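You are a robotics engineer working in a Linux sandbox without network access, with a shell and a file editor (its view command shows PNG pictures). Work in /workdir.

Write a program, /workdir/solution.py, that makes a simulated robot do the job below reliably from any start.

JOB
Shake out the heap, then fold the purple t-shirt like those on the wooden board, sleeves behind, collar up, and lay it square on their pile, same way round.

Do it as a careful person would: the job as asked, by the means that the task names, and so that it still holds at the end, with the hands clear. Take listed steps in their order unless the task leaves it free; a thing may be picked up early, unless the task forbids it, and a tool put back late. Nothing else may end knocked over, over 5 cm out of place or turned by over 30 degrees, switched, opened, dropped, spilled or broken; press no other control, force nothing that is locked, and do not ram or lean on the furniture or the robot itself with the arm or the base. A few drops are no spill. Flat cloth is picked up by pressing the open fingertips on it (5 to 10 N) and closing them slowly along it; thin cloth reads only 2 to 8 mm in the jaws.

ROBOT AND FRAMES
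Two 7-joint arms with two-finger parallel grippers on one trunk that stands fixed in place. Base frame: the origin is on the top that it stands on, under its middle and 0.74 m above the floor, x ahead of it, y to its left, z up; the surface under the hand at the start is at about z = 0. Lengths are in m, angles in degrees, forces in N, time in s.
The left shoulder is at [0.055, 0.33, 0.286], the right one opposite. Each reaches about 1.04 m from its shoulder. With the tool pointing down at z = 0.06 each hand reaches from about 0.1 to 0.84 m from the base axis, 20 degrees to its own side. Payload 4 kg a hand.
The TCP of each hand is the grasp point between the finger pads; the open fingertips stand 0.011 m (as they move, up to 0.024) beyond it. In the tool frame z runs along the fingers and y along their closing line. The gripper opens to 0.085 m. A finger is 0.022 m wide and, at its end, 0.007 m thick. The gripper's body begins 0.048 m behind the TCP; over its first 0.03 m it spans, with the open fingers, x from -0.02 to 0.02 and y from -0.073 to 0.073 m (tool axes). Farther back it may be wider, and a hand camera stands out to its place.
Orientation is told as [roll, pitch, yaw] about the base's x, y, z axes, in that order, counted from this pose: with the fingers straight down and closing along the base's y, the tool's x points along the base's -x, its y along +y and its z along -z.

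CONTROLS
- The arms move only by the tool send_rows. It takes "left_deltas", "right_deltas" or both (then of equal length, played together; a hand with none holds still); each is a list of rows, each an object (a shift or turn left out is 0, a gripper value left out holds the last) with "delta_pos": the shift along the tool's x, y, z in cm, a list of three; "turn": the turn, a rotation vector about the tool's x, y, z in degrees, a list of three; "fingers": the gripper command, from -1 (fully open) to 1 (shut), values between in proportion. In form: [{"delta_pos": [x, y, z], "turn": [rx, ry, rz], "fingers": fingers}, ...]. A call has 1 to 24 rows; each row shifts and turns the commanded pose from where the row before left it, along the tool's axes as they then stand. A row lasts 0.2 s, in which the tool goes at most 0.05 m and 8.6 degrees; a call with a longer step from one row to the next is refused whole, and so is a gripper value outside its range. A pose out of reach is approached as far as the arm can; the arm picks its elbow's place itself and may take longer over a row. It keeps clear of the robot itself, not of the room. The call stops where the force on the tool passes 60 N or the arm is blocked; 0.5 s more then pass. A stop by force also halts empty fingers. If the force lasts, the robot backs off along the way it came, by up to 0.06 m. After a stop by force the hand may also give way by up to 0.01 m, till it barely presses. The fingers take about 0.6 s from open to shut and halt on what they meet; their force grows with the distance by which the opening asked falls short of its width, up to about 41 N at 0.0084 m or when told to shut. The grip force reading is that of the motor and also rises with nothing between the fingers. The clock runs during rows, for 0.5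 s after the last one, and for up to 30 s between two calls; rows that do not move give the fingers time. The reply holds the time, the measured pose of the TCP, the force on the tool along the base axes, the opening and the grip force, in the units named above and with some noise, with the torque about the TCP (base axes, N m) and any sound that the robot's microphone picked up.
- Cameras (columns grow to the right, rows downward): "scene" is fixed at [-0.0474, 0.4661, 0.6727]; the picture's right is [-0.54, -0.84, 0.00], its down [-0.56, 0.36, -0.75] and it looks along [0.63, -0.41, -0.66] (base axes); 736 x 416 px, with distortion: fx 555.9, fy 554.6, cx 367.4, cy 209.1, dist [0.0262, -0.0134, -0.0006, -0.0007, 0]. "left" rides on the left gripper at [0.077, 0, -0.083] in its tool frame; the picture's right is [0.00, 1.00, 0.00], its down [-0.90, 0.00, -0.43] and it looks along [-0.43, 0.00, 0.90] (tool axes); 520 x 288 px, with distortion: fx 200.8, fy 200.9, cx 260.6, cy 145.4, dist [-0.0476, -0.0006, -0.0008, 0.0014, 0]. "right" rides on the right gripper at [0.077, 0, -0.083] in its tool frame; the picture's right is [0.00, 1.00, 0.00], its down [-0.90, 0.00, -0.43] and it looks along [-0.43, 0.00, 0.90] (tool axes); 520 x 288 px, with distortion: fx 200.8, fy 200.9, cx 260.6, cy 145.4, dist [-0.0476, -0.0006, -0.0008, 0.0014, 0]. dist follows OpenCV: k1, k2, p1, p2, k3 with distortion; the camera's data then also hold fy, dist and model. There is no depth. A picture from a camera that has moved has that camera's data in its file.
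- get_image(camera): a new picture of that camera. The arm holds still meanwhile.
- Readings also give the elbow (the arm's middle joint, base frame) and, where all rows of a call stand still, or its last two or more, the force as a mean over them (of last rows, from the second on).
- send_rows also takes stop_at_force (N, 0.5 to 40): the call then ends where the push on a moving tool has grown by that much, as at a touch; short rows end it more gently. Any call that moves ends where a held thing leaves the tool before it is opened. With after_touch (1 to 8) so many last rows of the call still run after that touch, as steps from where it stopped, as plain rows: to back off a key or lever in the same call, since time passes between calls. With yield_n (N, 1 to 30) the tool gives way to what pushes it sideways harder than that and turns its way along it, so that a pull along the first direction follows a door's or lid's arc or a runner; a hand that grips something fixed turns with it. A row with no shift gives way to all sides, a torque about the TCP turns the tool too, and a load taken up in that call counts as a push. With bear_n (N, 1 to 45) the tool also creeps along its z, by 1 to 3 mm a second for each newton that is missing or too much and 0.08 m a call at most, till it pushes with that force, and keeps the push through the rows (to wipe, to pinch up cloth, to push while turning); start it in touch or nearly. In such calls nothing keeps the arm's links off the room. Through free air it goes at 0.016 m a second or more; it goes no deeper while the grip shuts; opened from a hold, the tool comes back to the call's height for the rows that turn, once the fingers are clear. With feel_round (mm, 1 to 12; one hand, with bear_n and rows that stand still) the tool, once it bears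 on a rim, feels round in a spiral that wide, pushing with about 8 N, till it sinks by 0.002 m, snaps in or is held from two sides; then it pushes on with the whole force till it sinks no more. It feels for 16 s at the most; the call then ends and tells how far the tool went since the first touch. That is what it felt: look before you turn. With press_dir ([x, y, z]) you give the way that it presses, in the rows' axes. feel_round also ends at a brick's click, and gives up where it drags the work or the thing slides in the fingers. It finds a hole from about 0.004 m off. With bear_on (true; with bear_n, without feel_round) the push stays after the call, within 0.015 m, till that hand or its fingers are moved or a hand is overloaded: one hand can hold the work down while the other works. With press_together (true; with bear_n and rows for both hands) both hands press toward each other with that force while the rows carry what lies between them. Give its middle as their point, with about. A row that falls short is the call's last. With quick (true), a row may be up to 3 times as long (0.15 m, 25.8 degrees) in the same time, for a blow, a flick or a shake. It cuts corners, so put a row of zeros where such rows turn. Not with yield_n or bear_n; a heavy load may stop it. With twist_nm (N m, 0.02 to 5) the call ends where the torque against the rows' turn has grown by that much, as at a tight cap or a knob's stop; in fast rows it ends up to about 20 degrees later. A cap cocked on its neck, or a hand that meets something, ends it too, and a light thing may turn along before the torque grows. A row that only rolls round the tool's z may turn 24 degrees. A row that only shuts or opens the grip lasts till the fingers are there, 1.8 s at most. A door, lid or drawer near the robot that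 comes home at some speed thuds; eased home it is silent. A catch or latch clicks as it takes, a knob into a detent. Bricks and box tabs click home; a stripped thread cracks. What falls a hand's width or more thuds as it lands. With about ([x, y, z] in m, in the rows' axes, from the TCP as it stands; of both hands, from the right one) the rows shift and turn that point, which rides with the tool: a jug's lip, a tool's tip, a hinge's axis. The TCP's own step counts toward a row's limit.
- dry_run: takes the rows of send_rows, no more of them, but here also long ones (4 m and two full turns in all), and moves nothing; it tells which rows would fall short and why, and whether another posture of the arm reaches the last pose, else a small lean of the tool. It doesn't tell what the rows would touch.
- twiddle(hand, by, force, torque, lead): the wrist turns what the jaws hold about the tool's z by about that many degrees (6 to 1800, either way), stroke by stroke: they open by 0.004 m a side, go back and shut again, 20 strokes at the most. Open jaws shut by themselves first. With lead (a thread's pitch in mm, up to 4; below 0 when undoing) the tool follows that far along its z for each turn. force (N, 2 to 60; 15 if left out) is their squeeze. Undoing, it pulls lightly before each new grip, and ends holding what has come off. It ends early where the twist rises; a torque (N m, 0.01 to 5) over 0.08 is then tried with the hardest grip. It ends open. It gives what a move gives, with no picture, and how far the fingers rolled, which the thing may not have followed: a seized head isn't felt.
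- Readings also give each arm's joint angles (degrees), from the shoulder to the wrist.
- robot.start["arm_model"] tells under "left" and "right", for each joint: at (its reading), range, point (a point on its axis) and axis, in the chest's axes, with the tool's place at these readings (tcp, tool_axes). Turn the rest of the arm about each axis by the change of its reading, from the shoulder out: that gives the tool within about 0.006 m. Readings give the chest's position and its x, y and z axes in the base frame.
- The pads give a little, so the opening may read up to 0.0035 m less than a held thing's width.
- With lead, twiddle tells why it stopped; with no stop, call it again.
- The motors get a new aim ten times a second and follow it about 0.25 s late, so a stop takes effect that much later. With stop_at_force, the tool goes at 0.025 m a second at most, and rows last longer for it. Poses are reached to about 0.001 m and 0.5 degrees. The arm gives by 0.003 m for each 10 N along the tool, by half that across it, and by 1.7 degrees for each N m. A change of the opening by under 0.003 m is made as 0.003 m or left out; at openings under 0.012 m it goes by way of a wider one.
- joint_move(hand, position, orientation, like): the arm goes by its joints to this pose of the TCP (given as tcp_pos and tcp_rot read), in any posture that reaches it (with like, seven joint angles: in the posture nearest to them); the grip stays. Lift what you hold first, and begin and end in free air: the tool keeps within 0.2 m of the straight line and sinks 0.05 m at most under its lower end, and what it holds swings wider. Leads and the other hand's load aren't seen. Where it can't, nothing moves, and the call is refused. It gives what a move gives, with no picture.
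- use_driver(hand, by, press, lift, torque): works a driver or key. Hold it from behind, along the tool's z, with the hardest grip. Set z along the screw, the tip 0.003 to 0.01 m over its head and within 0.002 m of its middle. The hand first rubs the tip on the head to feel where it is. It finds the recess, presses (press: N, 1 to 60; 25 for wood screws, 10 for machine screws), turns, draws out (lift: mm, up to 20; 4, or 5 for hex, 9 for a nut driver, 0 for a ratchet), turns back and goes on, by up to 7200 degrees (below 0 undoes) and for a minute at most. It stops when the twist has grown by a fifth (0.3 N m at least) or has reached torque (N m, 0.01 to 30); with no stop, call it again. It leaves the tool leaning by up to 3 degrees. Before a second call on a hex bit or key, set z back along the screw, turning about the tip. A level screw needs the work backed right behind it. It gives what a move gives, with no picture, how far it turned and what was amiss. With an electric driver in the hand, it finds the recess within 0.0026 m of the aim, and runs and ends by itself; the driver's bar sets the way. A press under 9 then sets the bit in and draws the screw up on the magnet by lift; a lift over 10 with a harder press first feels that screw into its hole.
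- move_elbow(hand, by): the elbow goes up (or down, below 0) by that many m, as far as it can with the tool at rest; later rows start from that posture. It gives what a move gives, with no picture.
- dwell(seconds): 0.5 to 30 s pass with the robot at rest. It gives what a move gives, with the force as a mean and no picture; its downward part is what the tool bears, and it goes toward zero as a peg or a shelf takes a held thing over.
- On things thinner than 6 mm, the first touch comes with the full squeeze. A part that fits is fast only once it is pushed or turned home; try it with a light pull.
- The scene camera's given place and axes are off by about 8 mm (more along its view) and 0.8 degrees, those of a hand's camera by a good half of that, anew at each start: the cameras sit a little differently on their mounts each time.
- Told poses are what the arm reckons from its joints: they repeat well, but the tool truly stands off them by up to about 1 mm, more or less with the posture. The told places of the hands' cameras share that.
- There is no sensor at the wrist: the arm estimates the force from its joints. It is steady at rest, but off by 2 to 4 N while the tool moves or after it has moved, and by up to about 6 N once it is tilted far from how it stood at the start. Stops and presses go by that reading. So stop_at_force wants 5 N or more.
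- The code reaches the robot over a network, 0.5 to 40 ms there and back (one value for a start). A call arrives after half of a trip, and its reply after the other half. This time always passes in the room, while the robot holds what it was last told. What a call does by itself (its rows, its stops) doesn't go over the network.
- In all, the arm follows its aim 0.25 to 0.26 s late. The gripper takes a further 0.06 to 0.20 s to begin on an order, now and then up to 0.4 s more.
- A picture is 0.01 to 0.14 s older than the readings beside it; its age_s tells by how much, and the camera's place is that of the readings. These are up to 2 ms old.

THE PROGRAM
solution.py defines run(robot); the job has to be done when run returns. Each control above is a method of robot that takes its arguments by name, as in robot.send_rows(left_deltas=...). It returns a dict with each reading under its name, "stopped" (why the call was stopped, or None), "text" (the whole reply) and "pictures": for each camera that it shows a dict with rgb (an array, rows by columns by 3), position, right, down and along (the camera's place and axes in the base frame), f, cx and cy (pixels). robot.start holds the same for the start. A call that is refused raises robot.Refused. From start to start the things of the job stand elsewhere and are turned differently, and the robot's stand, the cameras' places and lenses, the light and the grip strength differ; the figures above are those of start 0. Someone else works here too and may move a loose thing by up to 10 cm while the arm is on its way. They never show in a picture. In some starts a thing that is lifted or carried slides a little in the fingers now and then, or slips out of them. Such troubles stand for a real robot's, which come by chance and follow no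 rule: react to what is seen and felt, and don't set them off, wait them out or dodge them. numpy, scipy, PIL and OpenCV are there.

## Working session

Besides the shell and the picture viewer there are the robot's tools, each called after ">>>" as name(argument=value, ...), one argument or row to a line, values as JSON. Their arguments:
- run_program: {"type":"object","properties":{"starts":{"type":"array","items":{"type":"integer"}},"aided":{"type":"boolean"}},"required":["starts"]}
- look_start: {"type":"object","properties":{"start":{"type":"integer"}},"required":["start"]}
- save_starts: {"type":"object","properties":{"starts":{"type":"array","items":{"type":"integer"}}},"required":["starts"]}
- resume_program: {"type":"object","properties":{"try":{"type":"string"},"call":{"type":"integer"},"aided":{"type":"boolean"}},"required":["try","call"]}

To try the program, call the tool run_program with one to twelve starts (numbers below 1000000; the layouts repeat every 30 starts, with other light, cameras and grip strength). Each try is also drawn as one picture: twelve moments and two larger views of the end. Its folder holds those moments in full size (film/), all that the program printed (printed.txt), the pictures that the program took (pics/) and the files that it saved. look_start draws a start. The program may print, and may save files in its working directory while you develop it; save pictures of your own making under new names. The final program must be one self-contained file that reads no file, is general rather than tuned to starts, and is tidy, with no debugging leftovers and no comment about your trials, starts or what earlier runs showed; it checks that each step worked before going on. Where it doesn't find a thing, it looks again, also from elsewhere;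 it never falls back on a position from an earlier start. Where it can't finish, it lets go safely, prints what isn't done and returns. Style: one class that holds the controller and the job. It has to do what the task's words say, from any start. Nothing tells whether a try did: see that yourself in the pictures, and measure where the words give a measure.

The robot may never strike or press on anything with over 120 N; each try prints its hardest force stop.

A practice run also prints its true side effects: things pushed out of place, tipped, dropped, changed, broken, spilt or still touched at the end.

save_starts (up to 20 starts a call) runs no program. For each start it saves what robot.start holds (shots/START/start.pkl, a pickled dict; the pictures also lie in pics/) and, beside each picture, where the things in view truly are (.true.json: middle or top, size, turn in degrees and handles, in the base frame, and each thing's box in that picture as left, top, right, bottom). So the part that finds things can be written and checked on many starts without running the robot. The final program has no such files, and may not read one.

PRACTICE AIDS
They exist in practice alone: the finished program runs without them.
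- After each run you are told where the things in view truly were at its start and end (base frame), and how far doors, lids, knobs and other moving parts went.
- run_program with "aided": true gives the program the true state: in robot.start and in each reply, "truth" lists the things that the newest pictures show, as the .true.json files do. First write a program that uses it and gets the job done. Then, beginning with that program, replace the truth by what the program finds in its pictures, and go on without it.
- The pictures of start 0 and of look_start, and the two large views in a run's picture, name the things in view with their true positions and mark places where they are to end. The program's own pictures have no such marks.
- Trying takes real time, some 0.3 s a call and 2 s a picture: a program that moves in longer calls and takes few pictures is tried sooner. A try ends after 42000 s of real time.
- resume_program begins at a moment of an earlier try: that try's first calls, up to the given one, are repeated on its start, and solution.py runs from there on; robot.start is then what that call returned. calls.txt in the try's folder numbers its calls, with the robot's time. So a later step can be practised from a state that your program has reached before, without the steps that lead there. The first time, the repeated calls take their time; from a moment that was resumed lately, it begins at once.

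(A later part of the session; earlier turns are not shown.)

```bash
cd /workdir && cat src/00_head.py src/10_plan.py
```

```text
"""Shake out a t-shirt, fold it and lay it on the pile, with two arms that stand in a corner.

Places are in the table's frame: the base frame turned so that x points at the right wall and y at
the left wall. Lengths are in m, angles in degrees. A hand's pose is the place of its shut fingertips
and the rotation matrix of the tool.
"""
from collections import namedtuple

import cv2
import numpy as np
from scipy import linalg, ndimage
from scipy.spatial.transform import Rotation

HANDS = ("left", "right")
OTHER = {"left": "right", "right": "left"}
X, Y, UP = np.eye(3)
TOOL_AT_REST = np.diag([-1.0, 1.0, -1.0])
ROW_TIME, MAX_ROWS, FULL_OPENING, TIP = 0.2, 24, 0.085, 0.024
CAMERA_PLACE = np.array([0.077, 0.0, -0.083 - TIP])
CAMERA_ALONG, CAMERA_UP = np.array([-0.43, 0.0, 0.90]), np.array([0.90, 0.0, 0.43])
# Balls (place in the tool frame, radius) that cover the fingers, the gripper and its cameras.
HAND_BALLS = np.array([
    [0, 0, -0.005, 0.018], [0, 0.04, -0.055, 0.026], [0, -0.04, -0.055, 0.026],
    [0, 0, -0.105, 0.042], [0.077, 0, -0.088, 0.024], [0.06, 0.025, -0.155, 0.026],
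    [0.06, -0.025, -0.155, 0.026], [0, 0, -0.17, 0.04], [0, 0, -0.24, 0.04]])
# Capsules (two ends, radius) that cover the robot's camera mast.
MAST = np.array([[0, 0, 0, 0, 0, 0.06, 0.05], [0.03, 0.03, 0.1, -0.06, -0.06, 0.1, 0.035],
                 [0, 0, 0.1, -0.118, -0.118, 0.73, 0.025], [-0.118, -0.118, 0.73, -0.118, -0.118, 0.865, 0.025],
                 [-0.096, -0.066, 0.85, -0.066, -0.096, 0.85, 0.045]])
SHELF_DEPTH, SHELF_HEIGHT, PINBOARD_DEPTH = 0.20, 0.865, 0.015
MARGIN, FREE_KNOTS, JOINT_SPEED = 0.03, 12, 55.0
CELL = 0.002
THINNEST, PILE_TOP = 0.0012, 0.047
# The folded shirt's width, and the length of its lower part, which is folded behind.
FOLDED_WIDTH, TUCKED_LENGTH = 0.286, 0.27
# The top edge of a t-shirt: distances from its middle, and heights over the corners of the collar.
TOP_EDGE = np.array([[0, 30, 50, 66, 80, 90, 110, 130, 150, 170, 200],
                     [-9, -6, -2, 0, -13, -17, -25, -34, -46, -62, -95]]) / 1000

# Where a hand's shut fingertips are to go and how the tool is to stand, with the tolerances of the
# place, of the closing line's azimuth (spin) and slope (tilt), and of the fingers' direction (lean).
# hang is the length of the cloth below the hand; the way to a free goal is the planner's choice.
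# beyond is how far an edge that both hands hold straight reaches past this one.
Goal = namedtuple("Goal", "p R shift spin tilt lean hang free beyond",
                  defaults=(0.001, 2.0, 1.0, 2.0, 0.0, False, 0.0))


# A thing seen from above: its cells, their places, its outline (anticlockwise, a point each CELL),
# and which points of the outline are in plain sight.
Shape = namedtuple("Shape", "mask places line plain picture")
# A folded shirt: its middle, the way to its collar, its length and its width.
Packet = namedtuple("Packet", "middle up length width")


class Setback(Exception):
    """A step did not work; the job goes on from what is seen next."""


class Miss(Setback):
    """A step did not begin; nothing has changed, so it can be tried again."""


def unit(v):
    v = np.asarray(v, float)
    return v / np.maximum(np.linalg.norm(v, axis=-1, keepdims=True), 1e-12)


def toward(azimuth, elevation=0.0):
    a, e = np.radians([azimuth, elevation])
    return np.array([np.cos(a) * np.cos(e), np.sin(a) * np.cos(e), np.sin(e)])


def azimuth(v):
    return float(np.degrees(np.arctan2(v[1], v[0])))


def at(p, z):
    """The place over p at the height z."""
    return np.array([p[0], p[1], z], float)


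def turn(vector):
    """The rotation matrices of rotation vectors in degrees."""
    v = np.asarray(vector, float)
    return Rotation.from_rotvec(v.reshape(-1, 3), degrees=True).as_matrix().reshape(v.shape + (3,))


def turn_of(R):
    """The rotation vectors in degrees of rotation matrices."""
    w = np.stack([R[..., 2, 1] - R[..., 1, 2], R[..., 0, 2] - R[..., 2, 0],
                  R[..., 1, 0] - R[..., 0, 1]], -1) / 2
    cosine = (R[..., 0, 0] + R[..., 1, 1] + R[..., 2, 2] - 1) / 2
    return unit(w) * np.degrees(np.arctan2(np.linalg.norm(w, axis=-1), cosine))[..., None]


def frame(z, x):
    """The rotation with this z axis and its x axis as near to x as may be."""
    z = unit(z)
    x = unit(x - z * np.dot(x, z))
    return np.stack([x, np.cross(z, x), z], 1)


def down(camera_side, lean=0.0, lean_to=0.0):
    """The tool pointing down, its camera toward an azimuth, the fingers leant toward another."""
    return turn(lean * toward(lean_to - 90)) @ frame(-UP, toward(camera_side))


def looking(place, target, picture_up):
    """The pose that sets a hand's camera at a place and aims it at a target."""
    place = np.asarray(place, float)
    R = frame(target - place, picture_up) @ frame(CAMERA_ALONG, CAMERA_UP).T
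    return place - R @ CAMERA_PLACE, R


def tip_setback(opening):
    """How far the fingertips draw back along the tool as they open."""
    return 0.057 * (1 - np.sqrt(1 - ((opening / 2 - 0.0062) / 0.057) ** 2))


def below(values, limit):
    return np.maximum(limit - values, 0)


def crowding(gaps, comfort):
    """The fault of gaps: slight below the comfortable width, grave below the margin."""
    return below(gaps, MARGIN) / 0.007 + below(gaps, comfort) / 0.08


def project(picture, points):
    """The pixels of points; those that the camera cannot see land far outside the picture."""
    d = np.asarray(points, float) - picture["position"]
    depth = d @ picture["along"]
    x, y = (d @ picture[k] / np.maximum(depth, 1e-3) for k in ("right", "down"))
    k1, k2, p1, p2, k3 = picture["dist"]
    r2 = x * x + y * y
    gain = 1 + r2 * (k1 + r2 * (k2 + r2 * k3))
    u = picture["f"] * (x * gain + 2 * p1 * x * y + p2 * (r2 + 2 * x * x)) + picture["cx"]
    v = picture["fy"] * (y * gain + p1 * (r2 + 2 * y * y) + 2 * p2 * x * y) + picture["cy"]
    widest = 1.6 * (picture["cx"] ** 2 + picture["cy"] ** 2) / picture["f"] ** 2
    return np.where(((depth < 0.01) | (r2 > widest))[..., None], -1e4, np.stack([u, v], -1))


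def rays(picture, pixels):
    pixels = np.asarray(pixels, float)
    K = np.array([[picture["f"], 0, picture["cx"]], [0, picture["fy"], picture["cy"]], [0, 0, 1]])
    n = cv2.undistortPoints(pixels.reshape(-1, 1, 2), K, np.array(picture["dist"], float))
    n = n.reshape(pixels.shape)
    return unit(n[..., :1] * picture["right"] + n[..., 1:] * picture["down"] + picture["along"])


def on_level(picture, pixels, z):
    """Where the rays of pixels meet the level plane at the height z."""
    d = rays(picture, pixels)
    return picture["position"] + d * ((z - picture["position"][2]) / d[..., 2])[..., None]


def sample(picture, values, points):
    """Per-pixel values as seen at a 2D array of points; NaN outside the picture."""
    uv = project(picture, points).astype(np.float32)
    return cv2.remap(values.astype(np.float32), uv[..., 0], uv[..., 1], cv2.INTER_LINEAR,
                     borderValue=(np.nan,) * 4)


def purple(picture):
    r, g, b = cv2.split(cv2.GaussianBlur(picture["rgb"].astype(np.float32), (0, 0), 0.8) + 4)
    return (b > 1.13 * g) & (b > 0.93 * r) & (r > 0.98 * g) & (b > 22)


def pink(picture):
    r, g, b = cv2.split(cv2.GaussianBlur(picture["rgb"].astype(np.float32), (0, 0), 0.8) + 4)
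    return (r > 1.2 * g) & (b > 0.88 * g) & (b < 0.97 * r) & (g > 60)


def resampled(line, step):
    arc = np.r_[0, np.cumsum(np.linalg.norm(np.diff(line, axis=0), axis=1))]
    return np.stack([np.interp(np.arange(0, arc[-1], step), arc, column) for column in line.T], 1)


def subdivided(path, parts):
    """A path without its first point, each of its steps cut in parts."""
    return np.linspace(path[:-1], path[1:], parts + 1, axis=1)[:, 1:].reshape(-1, path.shape[1])


def disc(radius):
    return cv2.getStructuringElement(cv2.MORPH_ELLIPSE, (2 * int(radius / CELL) + 1,) * 2)


def left_of(v):
    return np.cross(UP, v)


class ShirtFolder:
    """The controller of both arms and the job."""

    def __init__(self, robot):
        self.robot = robot
        self.reading = robot.start
        self.random = np.random.default_rng(0)
        self.to_table, self.walls = self.find_corner()
        self.arms = {hand: self.arm_model(hand) for hand in HANDS}
        self.aim = {hand: self.pose(hand) for hand in HANDS}
        self.floor = 0.17
        self.route = None
        self.holders = set()

    # ---------------------------------------------------------------- kinematics

    def arm_model(self, hand):
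        start = self.robot.start
        model = start["arm_model"][hand]
        axes = np.array(start["chest axes"]) @ self.to_table.T
        origin = self.to_table @ start["chest position"]
        axis = unit(model["axis"] @ axes)
        tool = np.array(model["tool_axes"]) @ axes
        return dict(at=np.array(model["at"]), range=np.array(model["range"]), axis=axis,
                    cross=np.array([np.cross(np.eye(3), a) for a in axis]),
                    point=model["point"] @ axes + origin, tool=frame(tool[2], tool[0]),
                    tip=model["tcp"] @ axes + origin + TIP * tool[2])

    def forward(self, hand, q):
        """For n postures: the fingertips, the tool's axes, the joints' points and the Jacobian."""
        arm, n = self.arms[hand], len(q)
        angle = np.radians(q - arm["at"])[:, :, None, None]
        K = arm["cross"]
        turns = np.eye(3) + np.sin(angle) * K + (1 - np.cos(angle)) * (K @ K)
        R, shift = np.tile(np.eye(3), (n, 1, 1)), np.zeros((n, 3))
        points, axes = np.empty((2, n, 7, 3))
        for i in range(7):
            points[:, i], axes[:, i] = R @ arm["point"][i] + shift, R @ arm["axis"][i]
            R = R @ turns[:, i]
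            shift = points[:, i] - R @ arm["point"][i]
        tip = R @ arm["tip"] + shift
        return tip, R @ arm["tool"], points, np.dstack([np.cross(axes, tip[:, None] - points), axes])

    def follow(self, hand, q, p, R, turning, steps):
        """Postures near q that come close to poses; turning weighs the rotation against the place."""
        limits = self.arms[hand]["range"]
        weight = np.repeat([1.0, turning], 3)
        for _ in range(steps):
            tip, tool, _, J = self.forward(hand, q)
            error = np.hstack([p - tip, np.radians(turn_of(R @ tool.transpose(0, 2, 1)))]) * weight
            J = J * weight
            gram = J.transpose(0, 2, 1) @ J + 2e-4 * np.eye(6)
            dq = np.degrees(J @ np.linalg.solve(gram, error[..., None]))[..., 0]
            q = q + dq * np.minimum(1, 30 / (np.abs(dq).max(1, keepdims=True) + 1e-9))
            q = np.clip(q, limits[:, 0] + 3, limits[:, 1] - 3)
        return q

    @staticmethod
    def ball_gaps(a, b):
        """The gap from each ball (place, radius) of a to the nearest one of b, in n scenes."""
        square = ((a[..., :3] ** 2).sum(-1)[:, :, None] + (b[..., :3] ** 2).sum(-1)[:, None]
                  - 2 * a[..., :3] @ b[..., :3].transpose(0, 2, 1))
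        return (np.sqrt(np.abs(square)) - b[:, None, :, 3]).min(2) - a[..., 3]

    @staticmethod
    def post_gaps(balls):
        """The gaps of balls to the camera mast between the arms."""
        start, run = MAST[:, :3], MAST[:, 3:6] - MAST[:, :3]
        offset = balls[:, :, None, :3] - start
        share = np.clip((offset * run).sum(-1) / (run * run).sum(-1), 0, 1)
        gaps = np.linalg.norm(offset - share[..., None] * run, axis=-1) - MAST[:, 6]
        return gaps.min(2) - balls[..., 3]

    def arm_terms(self, hand, q, track):
        """For n postures and their goals: weighted faults, the flaw (over 1: unfit), the balls that
        cover the arm, and the joint motion that only swings the elbow."""
        tip, tool, points, J = self.forward(hand, q)
        shoulder, elbow, wrist = points[:, 1], points[:, 3], points[:, 5]
        centres = [shoulder * [1, 1, k] for k in (0.2, 0.45, 0.72)]
        centres += [shoulder + (elbow - shoulder) * k for k in (0, 0.2, 0.4, 0.6, 0.8)]
        centres += [elbow + J[:, 3, 3:] * k for k in (-0.02, 0.02)]
        centres += [elbow + (wrist - elbow) * k for k in (0.25, 0.5, 0.75, 1)]
        gripper = tip[:, None] + (HAND_BALLS[:, :3] - TIP * UP) @ tool.transpose(0, 2, 1)
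        radii = np.r_[[0.05] * 3, 0.06, [0.05] * 6, [0.045] * 4, HAND_BALLS[:, 3]]
        balls = np.dstack([np.hstack([np.stack(centres, 1), gripper]), np.tile(radii, (len(q), 1))])
        x, y, z, r = np.moveaxis(balls[:, 4:], 2, 0)
        shelf = np.hypot(below(x, self.walls[0] - SHELF_DEPTH), below(z, SHELF_HEIGHT))
        pinboard = PINBOARD_DEPTH * np.clip(z / 0.1 - 1, 0, 1)
        gaps = np.hstack([np.minimum(shelf, self.walls[0] - x - pinboard) - r, self.walls[1] - y - r,
                          self.post_gaps(balls[:, 4:]), np.delete(z - r, 10, 1) + 0.015,
                          self.ball_gaps(balls[:, 13:], balls[:, :7]) - 0.01])
        limits = self.arms[hand]["range"]
        ends = np.minimum(q - limits[:, 0], limits[:, 1] - q)
        swing = np.stack([(-1) ** i * np.linalg.det(np.delete(J, i, 1)) for i in range(7)], 1)
        sines, cosines = np.sin(np.radians(q)), np.cos(np.radians(q))
        faults = np.hstack([
            (tip - track["p"]) * track["p_weight"],
            ((tool - track["R"])[:, :, 1:] * track["R_weight"]).reshape(-1, 6),
            crowding(gaps, 0.07), below(ends, 16) / 3 + below(ends, 40) / 25,
            q[:, [2, 4]] / 75, below(q[:, 5:6], 25) / 30,
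            below(z - r, track["floor"] - 0.04) / 0.01,
            below(-tool[:, 2, 2:], -0.1) * (track["hang"] > 0) / 0.08,
            below(np.hypot(sines[:, [1, 5, 1]], np.c_[cosines[:, [2, 4]], sines[:, 5]]), 0.65) / 0.06,
            below(q[:, 3:4], 38) / 4])
        flaw = np.maximum(np.abs(faults[:, :9]).max(1) / 3.5,
                          below(np.minimum(gaps.min(1), ends.min(1) / 500), MARGIN) / (MARGIN - 0.006))
        return faults, flaw, balls, unit(swing)

    def pair_terms(self, left, right, tracks):
        """Weighted faults of the arms' balls against each other and the cloth, and the flaw."""
        gaps = self.ball_gaps(left[:, 4:], right[:, 4:])
        columns = np.hstack([self.ball_gaps(left[:, 8:], right[:, :4]),
                             self.ball_gaps(right[:, 8:], left[:, :4])])
        gaps = np.hstack([gaps, columns])
        hangs, beyond = ([track[key] for track in tracks] for key in ("hang", "beyond"))
        a = np.where(hangs[0] > 0, left[:, 14, :3], right[:, 14, :3])
        b = np.where(hangs[1] > 0, right[:, 14, :3], a)
        edge, hang = unit(b - a), np.maximum(*hangs)
        a, b = a - edge * beyond[0], b + edge * beyond[1]
        cloth = np.stack([a + (b - a) * across - UP * (0.1 + below(0.1, hang) * depth)
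                          for across in (0, 0.25, 0.5, 0.75, 1) for depth in (0.05, 0.35, 0.7, 1)], 1)
        cloth = np.dstack([cloth[..., :2], np.maximum(cloth[..., 2], 0), cloth[..., 0] * 0 + 0.04])
        brush = np.minimum(self.ball_gaps(cloth, np.hstack([left[:, :14], right[:, :14]])),
                           self.post_gaps(cloth))
        stretch = (np.linalg.norm(left[:, 14, :3] - right[:, 14, :3], axis=1, keepdims=True)
                   - np.linalg.norm(tracks[0]["p"] - tracks[1]["p"], axis=1, keepdims=True))
        square = np.stack([UP / 0.05 + 0 * edge] + [unit(arm[:, i, :3] - arm[:, j, :3]) / 0.2
                          for arm in (left, right) for i, j in ((15, 16), (14, 17))], 1)
        faults = np.hstack([crowding(gaps - 0.01, 0.11), below(brush, 0.02) * (hang > 0) / 0.015,
                            np.maximum(stretch / 0.002, -stretch / 0.015) * (np.minimum(*hangs) > 0),
                            (square @ edge[..., None])[..., 0] * (beyond[0] > 0)])
        return faults, below(gaps.min(1), MARGIN) / (MARGIN - 0.006)

    # ---------------------------------------------------------------- planning

    def tracks(self, stages):
        """Each hand's goals spread over knots, and the number of knots in each stage.

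        A hand without a goal in a stage goes where it must to make room for the other; a hand that
        holds cloth takes the nearer of the two rolls that give its goal's closing line.
        """
        lasts = {hand: Goal(*self.aim[hand], None) for hand in HANDS}
        knots, counts = {hand: [] for hand in HANDS}, []
        for stage in stages:
            count = max(FREE_KNOTS if goal.free else int(np.linalg.norm(goal.p - lasts[h].p) / 0.045) + 1
                        for h, goal in stage.items())
            counts.append(count)
            for hand in HANDS:
                last, goal = lasts[hand], stage.get(hand)
                if goal is None:
                    goal = last._replace(shift=1e3, spin=1e6, tilt=1e6, lean=1e6, hang=0.0, free=True, beyond=0.0)
                if goal.hang and goal.R[:, 0] @ last.R[:, 0] < 0:
                    goal = goal._replace(R=goal.R * [-1, -1, 1])
                before = goal if last.shift is None or goal.free else last
                ends = [np.r_[np.ones(3) * g.shift, np.radians([g.spin, g.spin, g.tilt] + [g.lean] * 3)]
                        for g in (before, goal)]
                rotation = Rotation.from_matrix(goal.R @ last.R.T).as_rotvec(degrees=True)
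                for share in np.arange(1, count + 1) / count:
                    between = goal.free and (share < 1 or hand not in stage)
                    weight = (not between) / (ends[0] + (ends[1] - ends[0]) * share)
                    height = self.aim[hand][0][2] + 0.04 * len(knots[hand])
                    knots[hand].append(dict(
                        p=last.p + (goal.p - last.p) * share, R=turn(rotation * share) @ last.R,
                        p_weight=weight[:3], R_weight=weight[3:].reshape(2, 3).T, hang=[goal.hang],
                        beyond=[goal.beyond],
                        floor=[min(self.floor, height) * between], free=[goal.free],
                        slack=[min(goal.spin, goal.lean, goal.tilt), goal.spin, goal.lean]))
                lasts[hand] = goal
        return [{key: np.array([knot[key] for knot in knots[hand]]) for key in knots[hand][0]}
                for hand in HANDS], counts

    def guesses(self, hand, track, counts, may_flip, n=48):
        """n rough joint paths along a track, and for each whether the tool is rolled half a turn."""
        rnd, q = self.random, np.tile(self.joints(hand), (n, 1))
        flip = np.where(may_flip & (rnd.random(n) < 0.5), -1, 1)
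        roll = np.stack([flip, flip, np.ones(n)], 1)[:, None]
        noise = rnd.normal(0, 1, (n, 3)) * rnd.random((n, 1))
        path = []
        for end, count in zip(np.cumsum(counts), counts):
            tilt, spin, lean = np.minimum(track["slack"][end - 1], 50)
            offset = turn(noise * [(tilt + lean) / 2, (tilt + lean) / 2, spin])
            if not track["p_weight"][end - 1].any():
                path += [q] * count
            elif track["free"][end - 1, 0]:
                seeds = q + rnd.normal(0, 1, (n, 7)) * rnd.uniform(0, 70, (n, 1))
                goal = self.follow(hand, seeds, track["p"][end - 1],
                                   offset @ track["R"][end - 1] * roll, 0.3, 16)
                bow = rnd.normal(0, 1, (n, 7)) * rnd.uniform(0, 20, (n, 1))
                path += [q + (goal - q) * s + bow * np.sin(np.pi * s)
                         for s in np.arange(1, count + 1) / count]
            else:
                for k in range(end - count, end):
                    q = self.follow(hand, q, track["p"][k], offset @ track["R"][k] * roll,
                                    0.3 / (1 + tilt / 8), 2)
                    path.append(q)
            q = path[-1]
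        return np.stack(path, 1), roll

    def path_terms(self, Q, tracks):
        """For n paths (n, knots, 14): the faults and flaws at each knot, and the elbows' swings."""
        n, count = Q.shape[:2]
        tracks = [{k: np.concatenate([v] * n) for k, v in track.items()} for track in tracks]
        q = Q.reshape(-1, 2, 7)
        faults, flaws, balls, swings = zip(*[self.arm_terms(hand, q[:, i], tracks[i])
                                             for i, hand in enumerate(HANDS)])
        pair, flaw = self.pair_terms(*balls, tracks)
        return (np.hstack([*faults, pair]).reshape(n, count, -1),
                np.max([*flaws, flaw], 0).reshape(n, count), np.stack(swings, 1).reshape(n, count, 2, 7))

    def refine(self, Q, tracks, slip=12.0):
        """Bend a path till it meets its goals, keeps clear, and needs no swing of the elbows.

        Rows only steer the tool, and the arm follows them with the least joint motion; so only a
        path without such swings is the one that the arm takes. Gives the path, its cost and flaw.
        """
        count, now = len(Q), np.hstack([self.joints(hand) for hand in HANDS])
        steps = np.eye(count) - np.eye(count, k=-1)
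        smooth = steps.T @ steps / 14 ** 2 + np.diff(steps, axis=0).T @ np.diff(steps, axis=0) / 12 ** 2
        smooth = np.kron(smooth, np.diag(np.tile([1, 1, 1, 1, 0.8, 0.8, 0.5], 2)))
        nudges = np.vstack([np.zeros(14), 0.02 * np.eye(14)])[:, None]
        knot, arm = np.arange(count)[:, None], np.arange(2)

        def measure(Q, faults, swings, slip):
            step = (steps @ (Q - now)).reshape(count, 2, 7)
            mean = (swings + np.vstack([swings[:1], swings[:-1]])) / 2
            drift, offset = (mean * step).sum(2), (Q - now).ravel()
            cost = (faults ** 2).sum() + (drift ** 2).sum() / slip ** 2 + offset @ smooth @ offset
            return cost, step, mean, drift

        for _ in range(40):
            slip = max(0.2, slip * 0.7)
            faults, _, swings = self.path_terms(Q + nudges, tracks)
            cost, step, mean, drift = measure(Q, faults[0], swings[0], slip)
            J = (faults[1:] - faults[0]).transpose(1, 0, 2) / 0.02
            bend = (swings[1:] - swings[0]) / 0.02
            D = np.zeros((count, 2, count, 2, 7))
            for lag, sign in ((1, -1), (0, 1)):
                there = np.maximum(knot[:, 0] - lag, 0)
                part = np.einsum("ajkai,kai->kaj", bend.reshape(2, 7, count, 2, 7)[:, :, there], step)
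                D[knot, arm, there[:, None], arm] += part / 2 + sign * mean * (knot >= lag)[..., None]
            D = D.reshape(2 * count, -1) / slip
            H = smooth + D.T @ D + linalg.block_diag(*(J @ J.transpose(0, 2, 1)))
            g = (smooth @ (Q - now).ravel() + D.T @ drift.ravel() / slip
                 + (J @ faults[0][..., None]).ravel())
            bands = np.array([np.pad(np.diagonal(H, -k), (0, k)) for k in range(min(42, len(H)))])
            trials = []
            for damping in (0.002, 0.02, 0.2, 2, 20):
                damped = np.vstack([bands[0] + damping, bands[1:]])
                trials.append(Q - linalg.solveh_banded(damped, g, lower=True).reshape(Q.shape))
            faults, flaws, swings = self.path_terms(np.array(trials), tracks)
            results = [measure(t, f, s, slip) for t, f, s in zip(trials, faults, swings)]
            best = int(np.argmin([result[0] for result in results]))
            Q, gain = trials[best], 1 - results[best][0] / cost
            if slip == 0.2 and gain < 0.012:
                break
        return Q, results[best][0], self.rehearse(Q, tracks)

    def rehearse(self, Q, tracks):
        """The worst flaw on the paths that the arms take if their tools follow Q."""
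        taken = []
        for hand, path in zip(HANDS, np.hsplit(Q, 2)):
            q = self.joints(hand)[None]
            poses = self.forward(hand, subdivided(np.vstack([q, path]), 3))
            taken.append([q := self.follow(hand, q, p, R, 0.3, 2) for p, R in zip(*poses[:2])])
        taken = np.dstack(taken)[:, 0]
        tracks = [{key: np.repeat(values, 3, 0) for key, values in track.items()} for track in tracks]
        for track in tracks:
            for key in ("p_weight", "R_weight"):
                track[key][np.arange(len(taken)) % 3 < 2] = 0
        return max(self.path_terms(taken[None], tracks)[1][0, 2:].max(), np.abs(taken[2::3] - Q).max() / 12)

    def plan(self, stages, flips=(), attempts=6):
        """Set the route: a joint path of both arms through stages (goals for one hand or both).

        The hands among flips may stand rolled by half a turn against their goals.
        """
        tracks, counts = self.tracks(stages)
        choices = []
        for hand, track in zip(HANDS, tracks):
            Q, roll = self.guesses(hand, track, counts, hand in flips)
            many = {k: np.concatenate([v] * len(Q)) for k, v in track.items()}
            many["R"] = (track["R"] * roll[:, None]).reshape(-1, 3, 3)
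            faults, _, balls, _ = self.arm_terms(hand, Q.reshape(-1, 7), many)
            faults, balls = faults.reshape(len(Q), -1), balls.reshape(len(Q), len(Q[0]), -1, 4)
            moves = np.diff(Q, axis=1, prepend=np.tile(self.joints(hand), (len(Q), 1, 1)))
            cost = 4 * np.log1p(faults ** 2 / 4).sum(1) + (moves ** 2).sum((1, 2)) / 14 ** 2
            choices.append([(cost[i], Q[i], {**track, "R": track["R"] * roll[i]}, balls[i])
                            for i in np.argsort(cost)[:attempts]])
        pairs = [(a, b) for a in choices[0] for b in choices[1]]
        costs = [a[0] + b[0] + 4 * np.log1p(self.pair_terms(a[3], b[3], tracks)[0] ** 2 / 4).sum()
                 for a, b in pairs]
        costs, results = np.reshape(costs, (attempts, attempts)), []
        while len(results) < attempts:
            i, j = np.unravel_index(costs.argmin(), costs.shape)
            a, b = choices[0][i], choices[1][j]
            Q, cost, flaw = self.refine(np.hstack([a[1], b[1]]), [a[2], b[2]])
            results.append((max(flaw, 0.6), cost, Q, [a[2], b[2]]))
            costs[i] *= 2
            costs[:, j] *= 2
            flaw, cost, Q, tracks = min(results, key=lambda result: result[:2])
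            if flaw < 0.6 + 0.08 * len(results):
                break
        if flaw > 1:
            raise Setback("there is no room for a move")
        self.route = Q, tracks, counts
```

```bash
cd /workdir && cat src/20_move.py src/30_see.py
```

```text
    # ---------------------------------------------------------------- motion

    def joints(self, hand):
        return np.array(self.reading[hand + "_joint angles"], float)

    def pose(self, hand):
        R = Rotation.from_euler("xyz", self.reading[hand + "_tcp_rot"], degrees=True).as_matrix()
        R = self.to_table @ R @ TOOL_AT_REST
        return self.to_table @ self.reading[hand + "_tcp_pos"] + TIP * R[:, 2], R

    def holds(self, hand):
        return THINNEST < self.reading[hand + "_grip_width"] < 0.03

    def send(self, rows, openings=None, **options):
        """Send one pose a row for each hand, with openings (one, or one a row). True if all ran."""
        for first in range(0, len(next(iter(rows.values()))), MAX_ROWS):
            deltas = {}
            for hand, poses in rows.items():
                deltas[hand + "_deltas"] = chunk = []
                for i, (p, R) in list(enumerate(poses))[first:first + MAX_ROWS]:
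                    p0, R0 = self.aim[hand]
                    shift = p - p0 - TIP * (R - R0)[:, 2]
                    chunk.append({"delta_pos": (100 * R0.T @ shift).tolist(),
                                  "turn": turn_of(R0.T @ R).tolist()})
                    if openings and hand in openings:
                        opening = np.broadcast_to(openings[hand], len(poses))[i]
                        chunk[-1]["fingers"] = float(np.clip(1 - 2 * opening / FULL_OPENING, -1, 1))
                    self.aim[hand] = p, R
            self.reading = self.robot.send_rows(**deltas, **options)
            cut = bool(self.reading["stopped"]) or "out of reach" in self.reading["text"]
            if cut or "bear_n" in options:
                self.aim.update({hand: self.pose(hand) for hand in rows})
            if cut:
                return False
        return True

    def move(self, poses, speed=0.22, spin=40.0, ease=0.0, least=0.0, openings=None):
        """Take hands through poses in step; ease is the time to get up to speed, least each leg's."""
        knots = {h: [self.aim[h]] + list(path) for h, path in poses.items()}
        legs = {h: [(b[0] - a[0], turn_of(b[1] @ a[1].T)) for a, b in zip(path, path[1:])]
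                for h, path in knots.items()}
        lasts = np.max([[max(np.linalg.norm(d) / speed, np.linalg.norm(w) / spin, 1e-4)
                         for d, w in path] for path in legs.values()], 0)
        lasts = np.maximum(lasts, least)
        times = np.r_[0, np.cumsum(lasts)]
        pace = np.convolve(np.ones(int(np.ceil(times[-1] / ROW_TIME))),
                           np.ones(1 + int(round(ease / ROW_TIME))))
        rows = {h: [] for h in poses}
        for time in np.cumsum(pace) / pace.sum() * times[-1]:
            k = min(np.searchsorted(times, time) - 1, len(lasts) - 1)
            share = (time - times[k]) / lasts[k]
            for h in poses:
                (p, R), (d, w) = knots[h][k], legs[h][k]
                rows[h].append((p + d * share, turn(w * share) @ R))
        if not self.send(rows, openings, **({"quick": True} if speed > 0.225 or spin > 42 else {})):
            raise Setback("a move was cut short: %s" % (self.reading["stopped"] or "out of reach"))
        if not all(self.holds(hand) for hand in self.holders):
            raise Setback("the shirt has slipped")

    def play(self, stages=None, speed=0.35, spin=80.0, ease=0.2, openings=None):
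        """Run the next stages of the route (or all), mending it where the arms have strayed."""
        Q, tracks, counts = self.route
        left = sum(counts[:stages])
        while left:
            now = np.hstack([self.joints(hand) for hand in HANDS])
            if self.rehearse(Q, tracks) > 0.9:
                Q, _, flaw = self.refine(Q, tracks, 3.0)
                if flaw > 1.1:
                    raise Setback("the arms have strayed from their way")
            dense = np.vstack([now, subdivided(np.vstack([now, Q[:left]]), 2)])
            poses = {hand: self.forward(hand, q)[:2] for hand, q in zip(HANDS, np.hsplit(dense, 2))}
            lasts = [np.abs(np.diff(dense, axis=0)).max(1) / JOINT_SPEED]
            for P, R in poses.values():
                lasts += [np.linalg.norm(np.diff(P, axis=0), axis=1) / speed,
                          np.linalg.norm(turn_of(R[1:] @ R[:-1].transpose(0, 2, 1)), axis=1) / spin]
            lasts = np.max(lasts, 0)
            calls = np.ceil(lasts.sum() / (MAX_ROWS * ROW_TIME - ease - 0.7))
            count = np.abs(lasts.cumsum()[1::2] - lasts.sum() / calls).argmin() + 1
            self.move({hand: list(zip(P, R))[1:2 * count + 1] for hand, (P, R) in poses.items()},
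                      speed, spin, ease, lasts[:2 * count], openings)
            Q, left = Q[count:], left - count
            tracks = [{key: values[count:] for key, values in track.items()} for track in tracks]
        self.route = Q, tracks, counts[stages:]

    def go(self, *stages, flips=(), **options):
        self.plan(stages, flips)
        self.play(**options)

    def keep(self, hand):
        """The goal of a hand that holds cloth about where it is."""
        return Goal(*self.aim[hand], 0.02, 30, 30, 30, self.aim[hand][0][2])

    def pinch(self, heights, opening):
        """Press the open fingertips of hands down to heights, and shut them slowly along them."""
        widths = opening * np.array([1, 1, 1, 0.75, 0.5, 0.25, 0, 0, 0])
        poses = {}
        for hand, height in heights.items():
            p, R = self.aim[hand]
            R = frame(np.cross(R[:, 0], at(R[:, 1], 0)), np.cross(at(R[:, 1], 0), R[:, 2]))
            poses[hand] = [(at(p, height + 0.001) + R[:, 2] * tip_setback(w), R @ turn(0.7 * (i % 2) * UP))
                           for i, w in enumerate(np.r_[opening, widths[:-1]])]
        self.send(poses, {hand: widths for hand in heights})

    def let_go(self, hands, opening=0.03):
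        self.holders -= set(hands)
        self.send({hand: [(self.aim[hand][0] + 2e-4 * (i % 2) * UP, self.aim[hand][1]) for i in range(3)]
                   for hand in hands}, {hand: opening for hand in hands})

    def draw_back(self, hands, way=0 * UP):
        """Let go, slide the fingers out from under the cloth and lift them."""
        self.let_go(hands, 0.025)
        self.move({hand: [(self.aim[hand][0] + way + rise * UP, self.aim[hand][1]) for rise in (0.005, 0.07)]
                   for hand in hands}, 0.15)

    def shake(self, hands, stroke, times=3):
        shares = [0.5, 1, 0, -1] + [0, 1, 0, -1] * (times - 1) + [-0.4, 0]
        self.send({hand: [(self.aim[hand][0] + stroke * share, self.aim[hand][1]) for share in shares]
                   for hand in hands}, quick=True)

    # ---------------------------------------------------------------- vision

    def in_table_frame(self, picture):
        turned = {k: self.to_table @ picture[k] for k in ("position", "right", "down", "along")}
        return {**picture, **turned}

    def picture(self, camera):
        return self.in_table_frame(self.robot.get_image(camera=camera)["pictures"][camera])

    def find_corner(self):
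        """The table's frame and the walls, from where the wood's colour ends in two lines."""
        pictures = [self.robot.start["pictures"][hand] for hand in HANDS]
        warmth = []
        for picture in pictures:
            rgb = cv2.GaussianBlur(picture["rgb"].astype(np.float32), (0, 0), 1) + 2
            hidden = ndimage.binary_dilation(purple(picture) | (rgb.max(2) < 55), iterations=4)
            warmth.append(np.where(hidden, np.nan, np.log(rgb[..., 0] / rgb[..., 2])))
        across, along = np.arange(0.25, 0.9, 0.002), np.arange(-0.35, 0.9, 0.006)
        found = []
        for angle in np.arange(33.0, 58.0):
            axes, edges = turn(angle * UP), []
            for normal, side in (axes[:2], axes[1::-1]):
                points = across[:, None, None] * normal + along[:, None] * side
                maps = [sample(p, w, points) for p, w in zip(pictures, warmth)]
                drop = sum(np.clip(np.nan_to_num(m[:-6] - m[6:]), -0.15, 0.15).sum(1) for m in maps)
                edges.append((drop.max(), across[3 + drop.argmax()]))
            found.append((edges[0][0] + edges[1][0], angle, edges[0][1], edges[1][1]))
        _, angle, *walls = max(found)
        return turn(angle * UP), np.array(walls)

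    def shape(self, picture, colour=purple, z=0.003, low=(-0.3, -0.2), high=None):
        """The largest patch of a colour, seen as lying at a height between two corners, or None."""
        high = self.walls if high is None else high
        x, y = np.meshgrid(np.arange(low[0], high[0], CELL), np.arange(low[1], high[1], CELL))
        places = np.dstack([x, y, np.full_like(x, z)])
        coloured = colour(picture)
        share = sample(picture, coloured, places)
        dark = sample(picture, ~coloured & (picture["rgb"].max(2) < 60), places)
        mask = (ndimage.gaussian_filter(np.nan_to_num(share), 1) > 0.5).astype(np.uint8)
        labels, count = ndimage.label(cv2.morphologyEx(mask, cv2.MORPH_CLOSE, disc(0.008)))
        sizes = np.bincount(labels.ravel())[1:]
        if count == 0 or sizes.max() * CELL ** 2 < 0.003:
            return None
        mask = ndimage.binary_fill_holes(labels == sizes.argmax() + 1)
        cells = max(cv2.findContours(mask.astype(np.uint8), cv2.RETR_EXTERNAL, cv2.CHAIN_APPROX_NONE)[0],
                    key=len)[::-1, 0]
        line = ndimage.gaussian_filter1d(places[cells[:, 1], cells[:, 0]], 1.5, axis=0, mode="wrap")
        line = resampled(np.vstack([line, line[:1]]), CELL)
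        hidden = ndimage.binary_opening(~(dark < 0.5), iterations=3)
        hidden = ndimage.binary_dilation(hidden, iterations=5, border_value=1)
        i, j = np.round((line[:, :2] - low) / CELL).astype(int).T
        return Shape(mask, places, line, ~hidden[j, i], picture)

    @staticmethod
    def bends(shape, reach):
        """At each point of an outline: how far it turns within reach, and the way out of the shape."""
        n = int(reach / CELL)
        before = unit(shape.line - np.roll(shape.line, n, 0))
        after = unit(np.roll(shape.line, -n, 0) - shape.line)
        angle = np.degrees(np.arctan2(np.cross(before, after)[:, 2], (before * after).sum(1)))
        return angle, -left_of(unit(before + after))

    def find_hem(self, shape):
        """The two square corners of a straight edge as long as the hem, each with its way out."""
        angle, outward = self.bends(shape, 0.04)
        peaks = ndimage.maximum_filter1d(angle, 41, mode="wrap") == angle
        corners = np.flatnonzero(peaks & (angle > 55) & shape.plain)
        for a, b in zip(corners, np.roll(corners, -1)):
            edge = np.roll(shape.line, -a, 0)[:(b - a) % len(angle) + 1]
            along = unit(edge[-1] - edge[0])
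            if (0.39 < np.linalg.norm(edge[-1] - edge[0]) < 0.5 and max(angle[[a, b]]) < 120
                    and np.abs((edge - edge[0]) @ left_of(along)).max() < 0.025):
                return [(shape.line[i], outward[i]) for i in (a, b)]
        return None

    @staticmethod
    def find_end(shape, middle, inward, depth=0.04):
        """The straight end of a shape near middle: its own middle, the way in, and its width."""
        def edge(p, way):
            spokes = shape.line - p
            near = np.abs(spokes @ left_of(way)) < 0.015
            if not near.any():
                raise Setback("the shirt does not lie as it was laid")
            return p + way * (spokes[near] @ way).max()

        a, b = (edge(middle + side * 0.15 * left_of(inward), -inward) for side in (1, -1))
        inward = -left_of(unit(a - b))
        a, b = (edge((a + b) / 2 + depth * inward, side * left_of(inward)) for side in (1, -1))
        return at((a + b) / 2 - depth * inward, 0), inward, np.linalg.norm(a - b)

    @staticmethod
    def find_collar(shape, reach=0.14):
        """The best match of a shirt's top edge in an outline: its error, its middle, the way up."""
        x = np.linspace(0, TOP_EDGE[0, -1], 200)
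        half = resampled(np.c_[x, np.interp(x, *TOP_EDGE)], CELL)[:int(reach / CELL)] @ [1, 1j]
        model = np.r_[half[:0:-1], -half.conj()]
        index = (np.arange(len(shape.line))[:, None] + np.arange(1 - len(half), len(half))) % len(shape.line)
        seen = (shape.line[:, :2] @ [1, 1j])[index]
        across = ((seen - seen.mean(1, keepdims=True)) * (model - model.mean()).conj()).sum(1)
        across /= np.abs(across)
        middle = seen.mean(1) - across * model.mean()
        local = (seen - middle[:, None]) / across[:, None]
        error = np.sqrt(((local.imag - np.interp(np.abs(local.real), *TOP_EDGE)) ** 2).mean(1)
                        + 0.1 * ((local.real - model.real) ** 2).mean(1))
        i = np.where(shape.plain[index].all(1), error, 1).argmin()
        return (error[i], np.array([middle[i].real, middle[i].imag, 0]),
                np.array([-across[i].imag, across[i].real, 0]))

    def find_tip(self, shape, way=None):
        """The end that sticks out most (or farthest one way), and its way out."""
        angle, outward = self.bends(shape, 0.05)
        spokes = shape.line - shape.places[shape.mask].mean(0)
        score = angle / 4000 + (np.linalg.norm(spokes, axis=1) if way is None else spokes @ way)
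        i = np.where(shape.plain & (shape.line[:, :2] < self.walls - 0.05).all(1), score, -9).argmax()
        return shape.line[i], outward[i]

    @staticmethod
    def shows_print(shape):
        """Whether the front is up: its print is much lighter than the cloth."""
        green = sample(shape.picture, shape.picture["rgb"][..., 1], shape.places)
        green = green[ndimage.binary_erosion(shape.mask, iterations=8)]
        return (green > 1.6 * np.nanmedian(green)).sum() * CELL ** 2 > 3e-4

    @staticmethod
    def measure_packet(shape):
        """The rectangle round a folded shirt; the collar is at the end whose corners are cut off."""
        line = shape.line
        axes = [toward(a) for a in np.arange(0, 180, 0.25)]
        cells = shape.places[shape.mask]
        up = min(axes, key=lambda u: np.ptp(line @ u) * np.ptp(line @ left_of(u)) * (1 + 0.01 * np.ptp(line @ left_of(u))))
        along, across = line @ up, line @ left_of(up)
        middle = up * (along.max() + along.min()) / 2 + left_of(up) * (across.max() + across.min()) / 2
        if (cells.mean(0) - middle) @ up > 0:
            up = -up
        return Packet(at(middle, line[0, 2]), up, np.ptp(along), np.ptp(across))
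```

```bash
cd /workdir && cat src/40_job.py
```

```text
    # ---------------------------------------------------------------- handling

    def bay(self, ahead, left, z):
        """A place told along and across the corner's bisector, kept clear of the walls."""
        left += np.clip(0.45 * (self.walls[1] - self.walls[0]), -0.05, 0.04)
        return np.minimum(ahead * toward(45) + left * toward(135) + z * UP, [*self.walls - 0.08, z])

    def lane(self, x, z):
        """A place on the line along the left wall on which the shirt is folded."""
        return np.array([x, min(self.walls[1] - 0.285, 0.31), z])

    @staticmethod
    def holding(p, line, shift=0.02, slack=60.0, lean=0.0, lean_to=45.0):
        """The goal of a hand that holds cloth whose plane has the azimuth line."""
        return Goal(np.array(p, float), down(line, lean, lean_to), shift, slack, slack, slack, p[2])

    def spread(self, ahead, span, z, shift=0.012):
        """The goals of both hands as they hold the shirt up across the corner."""
        lean = np.interp(z, [0.3, 0.7], [0, 50])
        return {hand: self.holding(self.bay(ahead, side * span / 2, z), 135, shift, 45, lean)
                for hand, side in zip(HANDS, (1, -1))}

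    def along_lane(self, span, path):
        """The stages that take an edge, held across the lane, through places (x, z, tolerance)."""
        return [{hand: self.holding(self.lane(x, z) + side * span / 2 * Y, 90, shift, 30 + 30 * z, 70 * z, 0)
                 for hand, side in zip(HANDS, (1, -1))} for x, z, shift in path]

    @staticmethod
    def viewing(place, target, picture_up):
        pose = looking(place, np.array(target, float), toward(picture_up))
        return Goal(*pose, 0.03, 25, 12, 8, 0.0, True)

    def survey(self):
        """The shirt as each hand's camera sees it from above the corner, the plainer view first."""
        self.go({"left": self.viewing((0.14, 0.30, 0.55), (0.2, 0.27, 0), -5),
                 "right": self.viewing((0.29, 0.07, 0.55), (0.26, 0.15, 0), 95)},
                openings=dict.fromkeys(HANDS, FULL_OPENING))
        shapes = [shape for hand in HANDS if (shape := self.shape(self.picture(hand)))]
        if not shapes:
            raise Setback("the shirt is not in the corner")
        return sorted(shapes, key=lambda shape: -shape.plain.mean())

    def take(self, spots, then, opening=0.05, spin=10.0):
        """Pinch the cloth at spots (for each hand a place and the azimuth of the pinched ridge),
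        with the route planned on through the stages that follow."""
        waiting = {hand: self.keep(hand) for hand in self.holders}
        stages = [{**waiting, **{hand: Goal(p + rise * UP, down(ridge), 0.001, spin, 1, 30, 0.0, free)
                                 for hand, (p, ridge) in spots.items()}}
                  for rise, free in ((0.09, True), (0.02, False))]
        self.plan(stages + then, tuple(spots))
        self.play(2, openings=dict.fromkeys(spots, opening))
        self.pinch({hand: p[2] for hand, (p, _) in spots.items()}, opening)
        if not all(self.holds(hand) for hand in spots):
            self.draw_back(spots)
            raise Miss("a pinch caught no cloth")
        self.holders |= set(spots)

    @staticmethod
    def insist(step, *arguments):
        """Do a step; where it misses, it looks and tries again."""
        for _ in range(2):
            try:
                return step(*arguments)
            except Miss as miss:
                print("Trying again:", miss)
        return step(*arguments)

    @staticmethod
    def by_side(spots):
        """Two spots dealt out to the hands."""
        return dict(zip(HANDS, sorted(spots, key=lambda spot: spot[0] @ toward(-60))))

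    # ---------------------------------------------------------------- shaking out

    def hang_by_tip(self, way):
        """Lift the shirt by a tip, shake it, and draw it so that its lowest end trails on the table."""
        tip, way = self.find_tip(self.survey()[0], way)
        lift = [self.holding((0.2, 0.28, 0.4), azimuth(way), 0.05, 90),
                self.holding((0.14, 0.3, 0.87), 105, 0.015, 60, 80, 105)]
        drag = [self.holding(p, 105, 0.015, 60, lean, 100) for p, lean in (
            ((0.05, 0.33, 0.81), 75), ((0.2, 0.28, 0.73), 65), ((0.33, 0.21, 0.65), 60),
            ((0.41, 0.16, 0.58), 55))]
        self.take({"right": (at(tip - 0.015 * way, 0), azimuth(way))},
                  [{"right": goal} for goal in lift + drag], opening=0.06)
        self.play(2)
        self.shake(["right"], 0.04 * toward(105) + 0.015 * UP, 3)
        self.play(speed=0.22, ease=0.4)

    def spread_by_end(self, way, depth, lay):
        """Take the trailing end with the left hand, shake the shirt out between both hands and lay it."""
        self.go({"left": self.viewing((0.1, 0.28, 0.45), (0.12, 0.26, 0), -5), "right": self.keep("right")},
                openings={"left": FULL_OPENING})
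        shape = self.shape(self.picture("left"))
        if shape is None:
            raise Setback("no end of the shirt trails on the table")
        tip, way = self.find_tip(shape, way)
        lift = [self.spread(0.26, 0.54, 0.4, 0.04), self.spread(0.21, 0.6, depth + 0.08),
                self.spread(0.15, 0.6, depth + 0.02)]
        self.take({"left": (at(tip - 0.014 * way, 0), azimuth(way))}, lift + lay, spin=20)
        self.play(2)
        self.shake(HANDS, 0.035 * toward(45) + 0.015 * UP, 2)
        self.play(speed=0.22, ease=0.4)

    def shake_out(self, way):
        """From a heap to the shirt laid down by both sleeves, its hem in the open.

        Hung by a sleeve, the far corner of the hem is lowest; hung by these two, the other sleeve.
        """
        self.insist(self.hang_by_tip, way)
        wall_x, side = self.walls[0], min(self.walls[1] - 0.08, 0.5)
        self.insist(self.spread_by_end, toward(155), 0.56, [
            {"left": self.holding((x, side, z), line, 0.02, 60, 30, line - 90),
             "right": self.holding((right_x, side - span, right_z), line, 0.03, 60, 30, line - 90)}
            for x, z, right_x, span, right_z, line in ((0.08, 0.5, 0.38, 0.42, 0.52, 125),
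                                                       (0.25, 0.37, 0.41, 0.45, 0.44, 110),
                                                       (wall_x - 0.12, 0.16, 0.42, 0.42, 0.36, 95))])
        self.let_go(["left"])
        self.insist(self.spread_by_end, toward(190), 0.58,
                    [self.spread(ahead, 0.6, z) for ahead, z in ((0.25, 0.53), (0.36, 0.44), (0.45, 0.26), (0.46, 0.1))])
        self.let_go(HANDS)

    # ---------------------------------------------------------------- folding

    def fold_hem_up(self):
        """Hang the shirt by its hem, lay it face down and turn the lower part back over it."""
        corners = next(filter(None, map(self.find_hem, self.survey())), None)
        if corners is None:
            raise Setback("the hem does not lie open")
        spots = self.by_side([(at(p - 0.02 * way, 0), azimuth(way) + 90) for p, way in corners])
        span = np.linalg.norm(spots["left"][0] - spots["right"][0])
        fold, held = self.walls[0] - 0.09, TUCKED_LENGTH - 0.02
        lay = self.along_lane(span, [
            (0.23, 0.73, 0.02), (0.18, 0.62, 0.015), (0.25, 0.5, 0.01), (fold + 0.035, held + 0.013, 0.002),
            (fold - 0.34 * held, 0.74 * held, 0.003), (fold - 0.75 * held, 0.42 * held, 0.005)])
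        self.take(spots, [self.spread(0.26, 0.9 * span, 0.4, 0.04)] + lay, spin=20)
        self.play(2)
        self.shake(HANDS, 0.035 * X + 0.015 * UP, 2)
        self.play(3, speed=0.2, ease=0.4)
        self.play(speed=0.16, ease=0.4)
        self.let_go(HANDS)

    def turn_face_up(self):
        """Hang the half-folded shirt by its fold and lay it with its front on top."""
        middle, inward, width = self.find_end(self.survey()[0], self.lane(self.walls[0] - 0.15, 0), -X)
        if not 0.42 < width < 0.51 or inward @ X > -0.95:
            raise Setback("the half fold does not lie straight")
        span, wall = width - 0.032, self.walls[0]
        spots = self.by_side([(middle + 0.012 * inward + side * span / 2 * left_of(inward), azimuth(inward) + 90)
                              for side in (1, -1)])
        self.take(spots, self.along_lane(span + 0.003, [
            (wall - 0.17, 0.2, 0.01), (wall - 0.19, 0.46, 0.01), (wall - 0.04, 0.39, 0.005),
            (wall - 0.09, 0.32, 0.003), (wall - 0.33, 0.08, 0.003), (wall - 0.4, 0.02, 0.003)]), spin=5)
        self.play(2)
        self.shake(HANDS, 0.02 * X + 0.01 * UP, 2)
        self.play(speed=0.17, ease=0.4)
        self.draw_back(HANDS, -0.006 * X)

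    def view_pile(self, middle):
        self.go({"right": self.viewing(at(middle + 0.06 * X - 0.06 * Y, 0.5), middle, 200)},
                openings={"right": FULL_OPENING})
        return self.picture("right")

    def find_pile(self):
        """The top shirt of the pile, looked at till all of its outline is in sight."""
        middle = np.array([-0.04, self.walls[1] - 0.96, 0])
        for step in (-0.1 * Y, 0.15 * X, -0.2 * X, 0.2 * Y):
            shape = self.shape(self.view_pile(middle), pink, PILE_TOP, (-0.45, -0.95), (0.35, -0.03))
            if shape is None:
                middle = middle + step
                continue
            pile = self.measure_packet(shape)
            if shape.plain.mean() > 0.95 and pile.width > 0.25 and pile.length > 0.32:
                return pile
            middle = pile.middle + 0.3 * step
        raise Setback("the pile is not in plain sight")

    def carry(self, start, pile, span):
        """The stages that take the lifted ridge from start, over the mast, and lay it on the pile.

        The arms stand on both sides of the mast, so the right hand has to pass over its top. The lay
        goes across the pile and back, which folds the second side under.
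        """
        def ridge(middle, line, shift, slack, leans):
            return {hand: Goal(middle + side * span / 2 * toward(line), down(line, lean, line + 90),
                               shift, slack, slack, slack, min(0.5, middle[2]), False, beyond)
                    for hand, side, lean, beyond in zip(HANDS, (-1, 1), leans, (0.025, 0.11))}

        line, across = azimuth(pile.up), left_of(pile.up)
        end = pile.middle - 0.045 * pile.up + (FOLDED_WIDTH / 2 - 0.029) * across
        above = end - 0.08 * across - 0.03 * pile.up + 0.53 * UP
        over = [(start + (0, -0.07, 0.25), 0, 0.01, 25, (0, 0)), (start + (0, -0.09, 0.55), 0, 0.03, 60, (-20, 20)),
                ((0.1, 0.14, 0.66), 30, 0.05, 120, (-45, 60)), ((-0.1, 0.07, 0.86), 45, 0.04, 120, (-75, 85)),
                ((-0.21, -0.01, 0.96), 53, 0.03, 120, (-95, 95)), ((-0.29, -0.09, 0.98), 50, 0.02, 120, (-100, 100)),
                ((-0.36, -0.17, 0.94), 46, 0.02, 120, (-100, 100)), ((-0.35, -0.26, 0.85), 42, 0.03, 120, (-95, 95)),
                ((above + (-0.35, -0.28, 0.82)) / 2, 20 + line / 2, 0.05, 120, (-75, 60)),
                (above, line + 8, 0.035, 80, (-60, 0))]
        lay = [(end + back * across + z * UP, line, shift, slack, (-slack, 0)) for back, z, shift, slack in (
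            (-0.075, 0.485, 0.008, 60), (-0.18, 0.38, 0.003, 55), (-0.295, 0.27, 0.002, 55),
            (-0.17, 0.19, 0.002, 45), (-0.06, 0.1, 0.002, 30), (0, 0.02, 0.0015, 20))]
        return [ridge(*stage) for stage in over + lay]

    def fold_onto_pile(self, pile):
        """Lift the shirt along one side's fold line, so that this side hangs behind, and lay it."""
        shapes = self.survey()
        middle, up, width = self.find_end(shapes[0], self.lane(self.walls[0] - 0.35, 0), X)
        spots = {hand: (middle + along * up + FOLDED_WIDTH / 2 * left_of(up), azimuth(up))
                 for hand, along in zip(HANDS, (0.025, TUCKED_LENGTH - 0.02))}
        ends = [p for p, _ in spots.values()]
        self.take(spots, self.carry(np.mean(ends, 0), pile, np.linalg.norm(ends[1] - ends[0]) - 0.002), spin=5)
        self.play(2, speed=0.18, ease=0.4)
        self.play(8, speed=0.18, spin=40, ease=0.6)
        self.play(3, speed=0.15, ease=0.4)
        self.play(speed=0.15, ease=0.4)
        self.draw_back(HANDS, 0.02 * left_of(pile.up))
```

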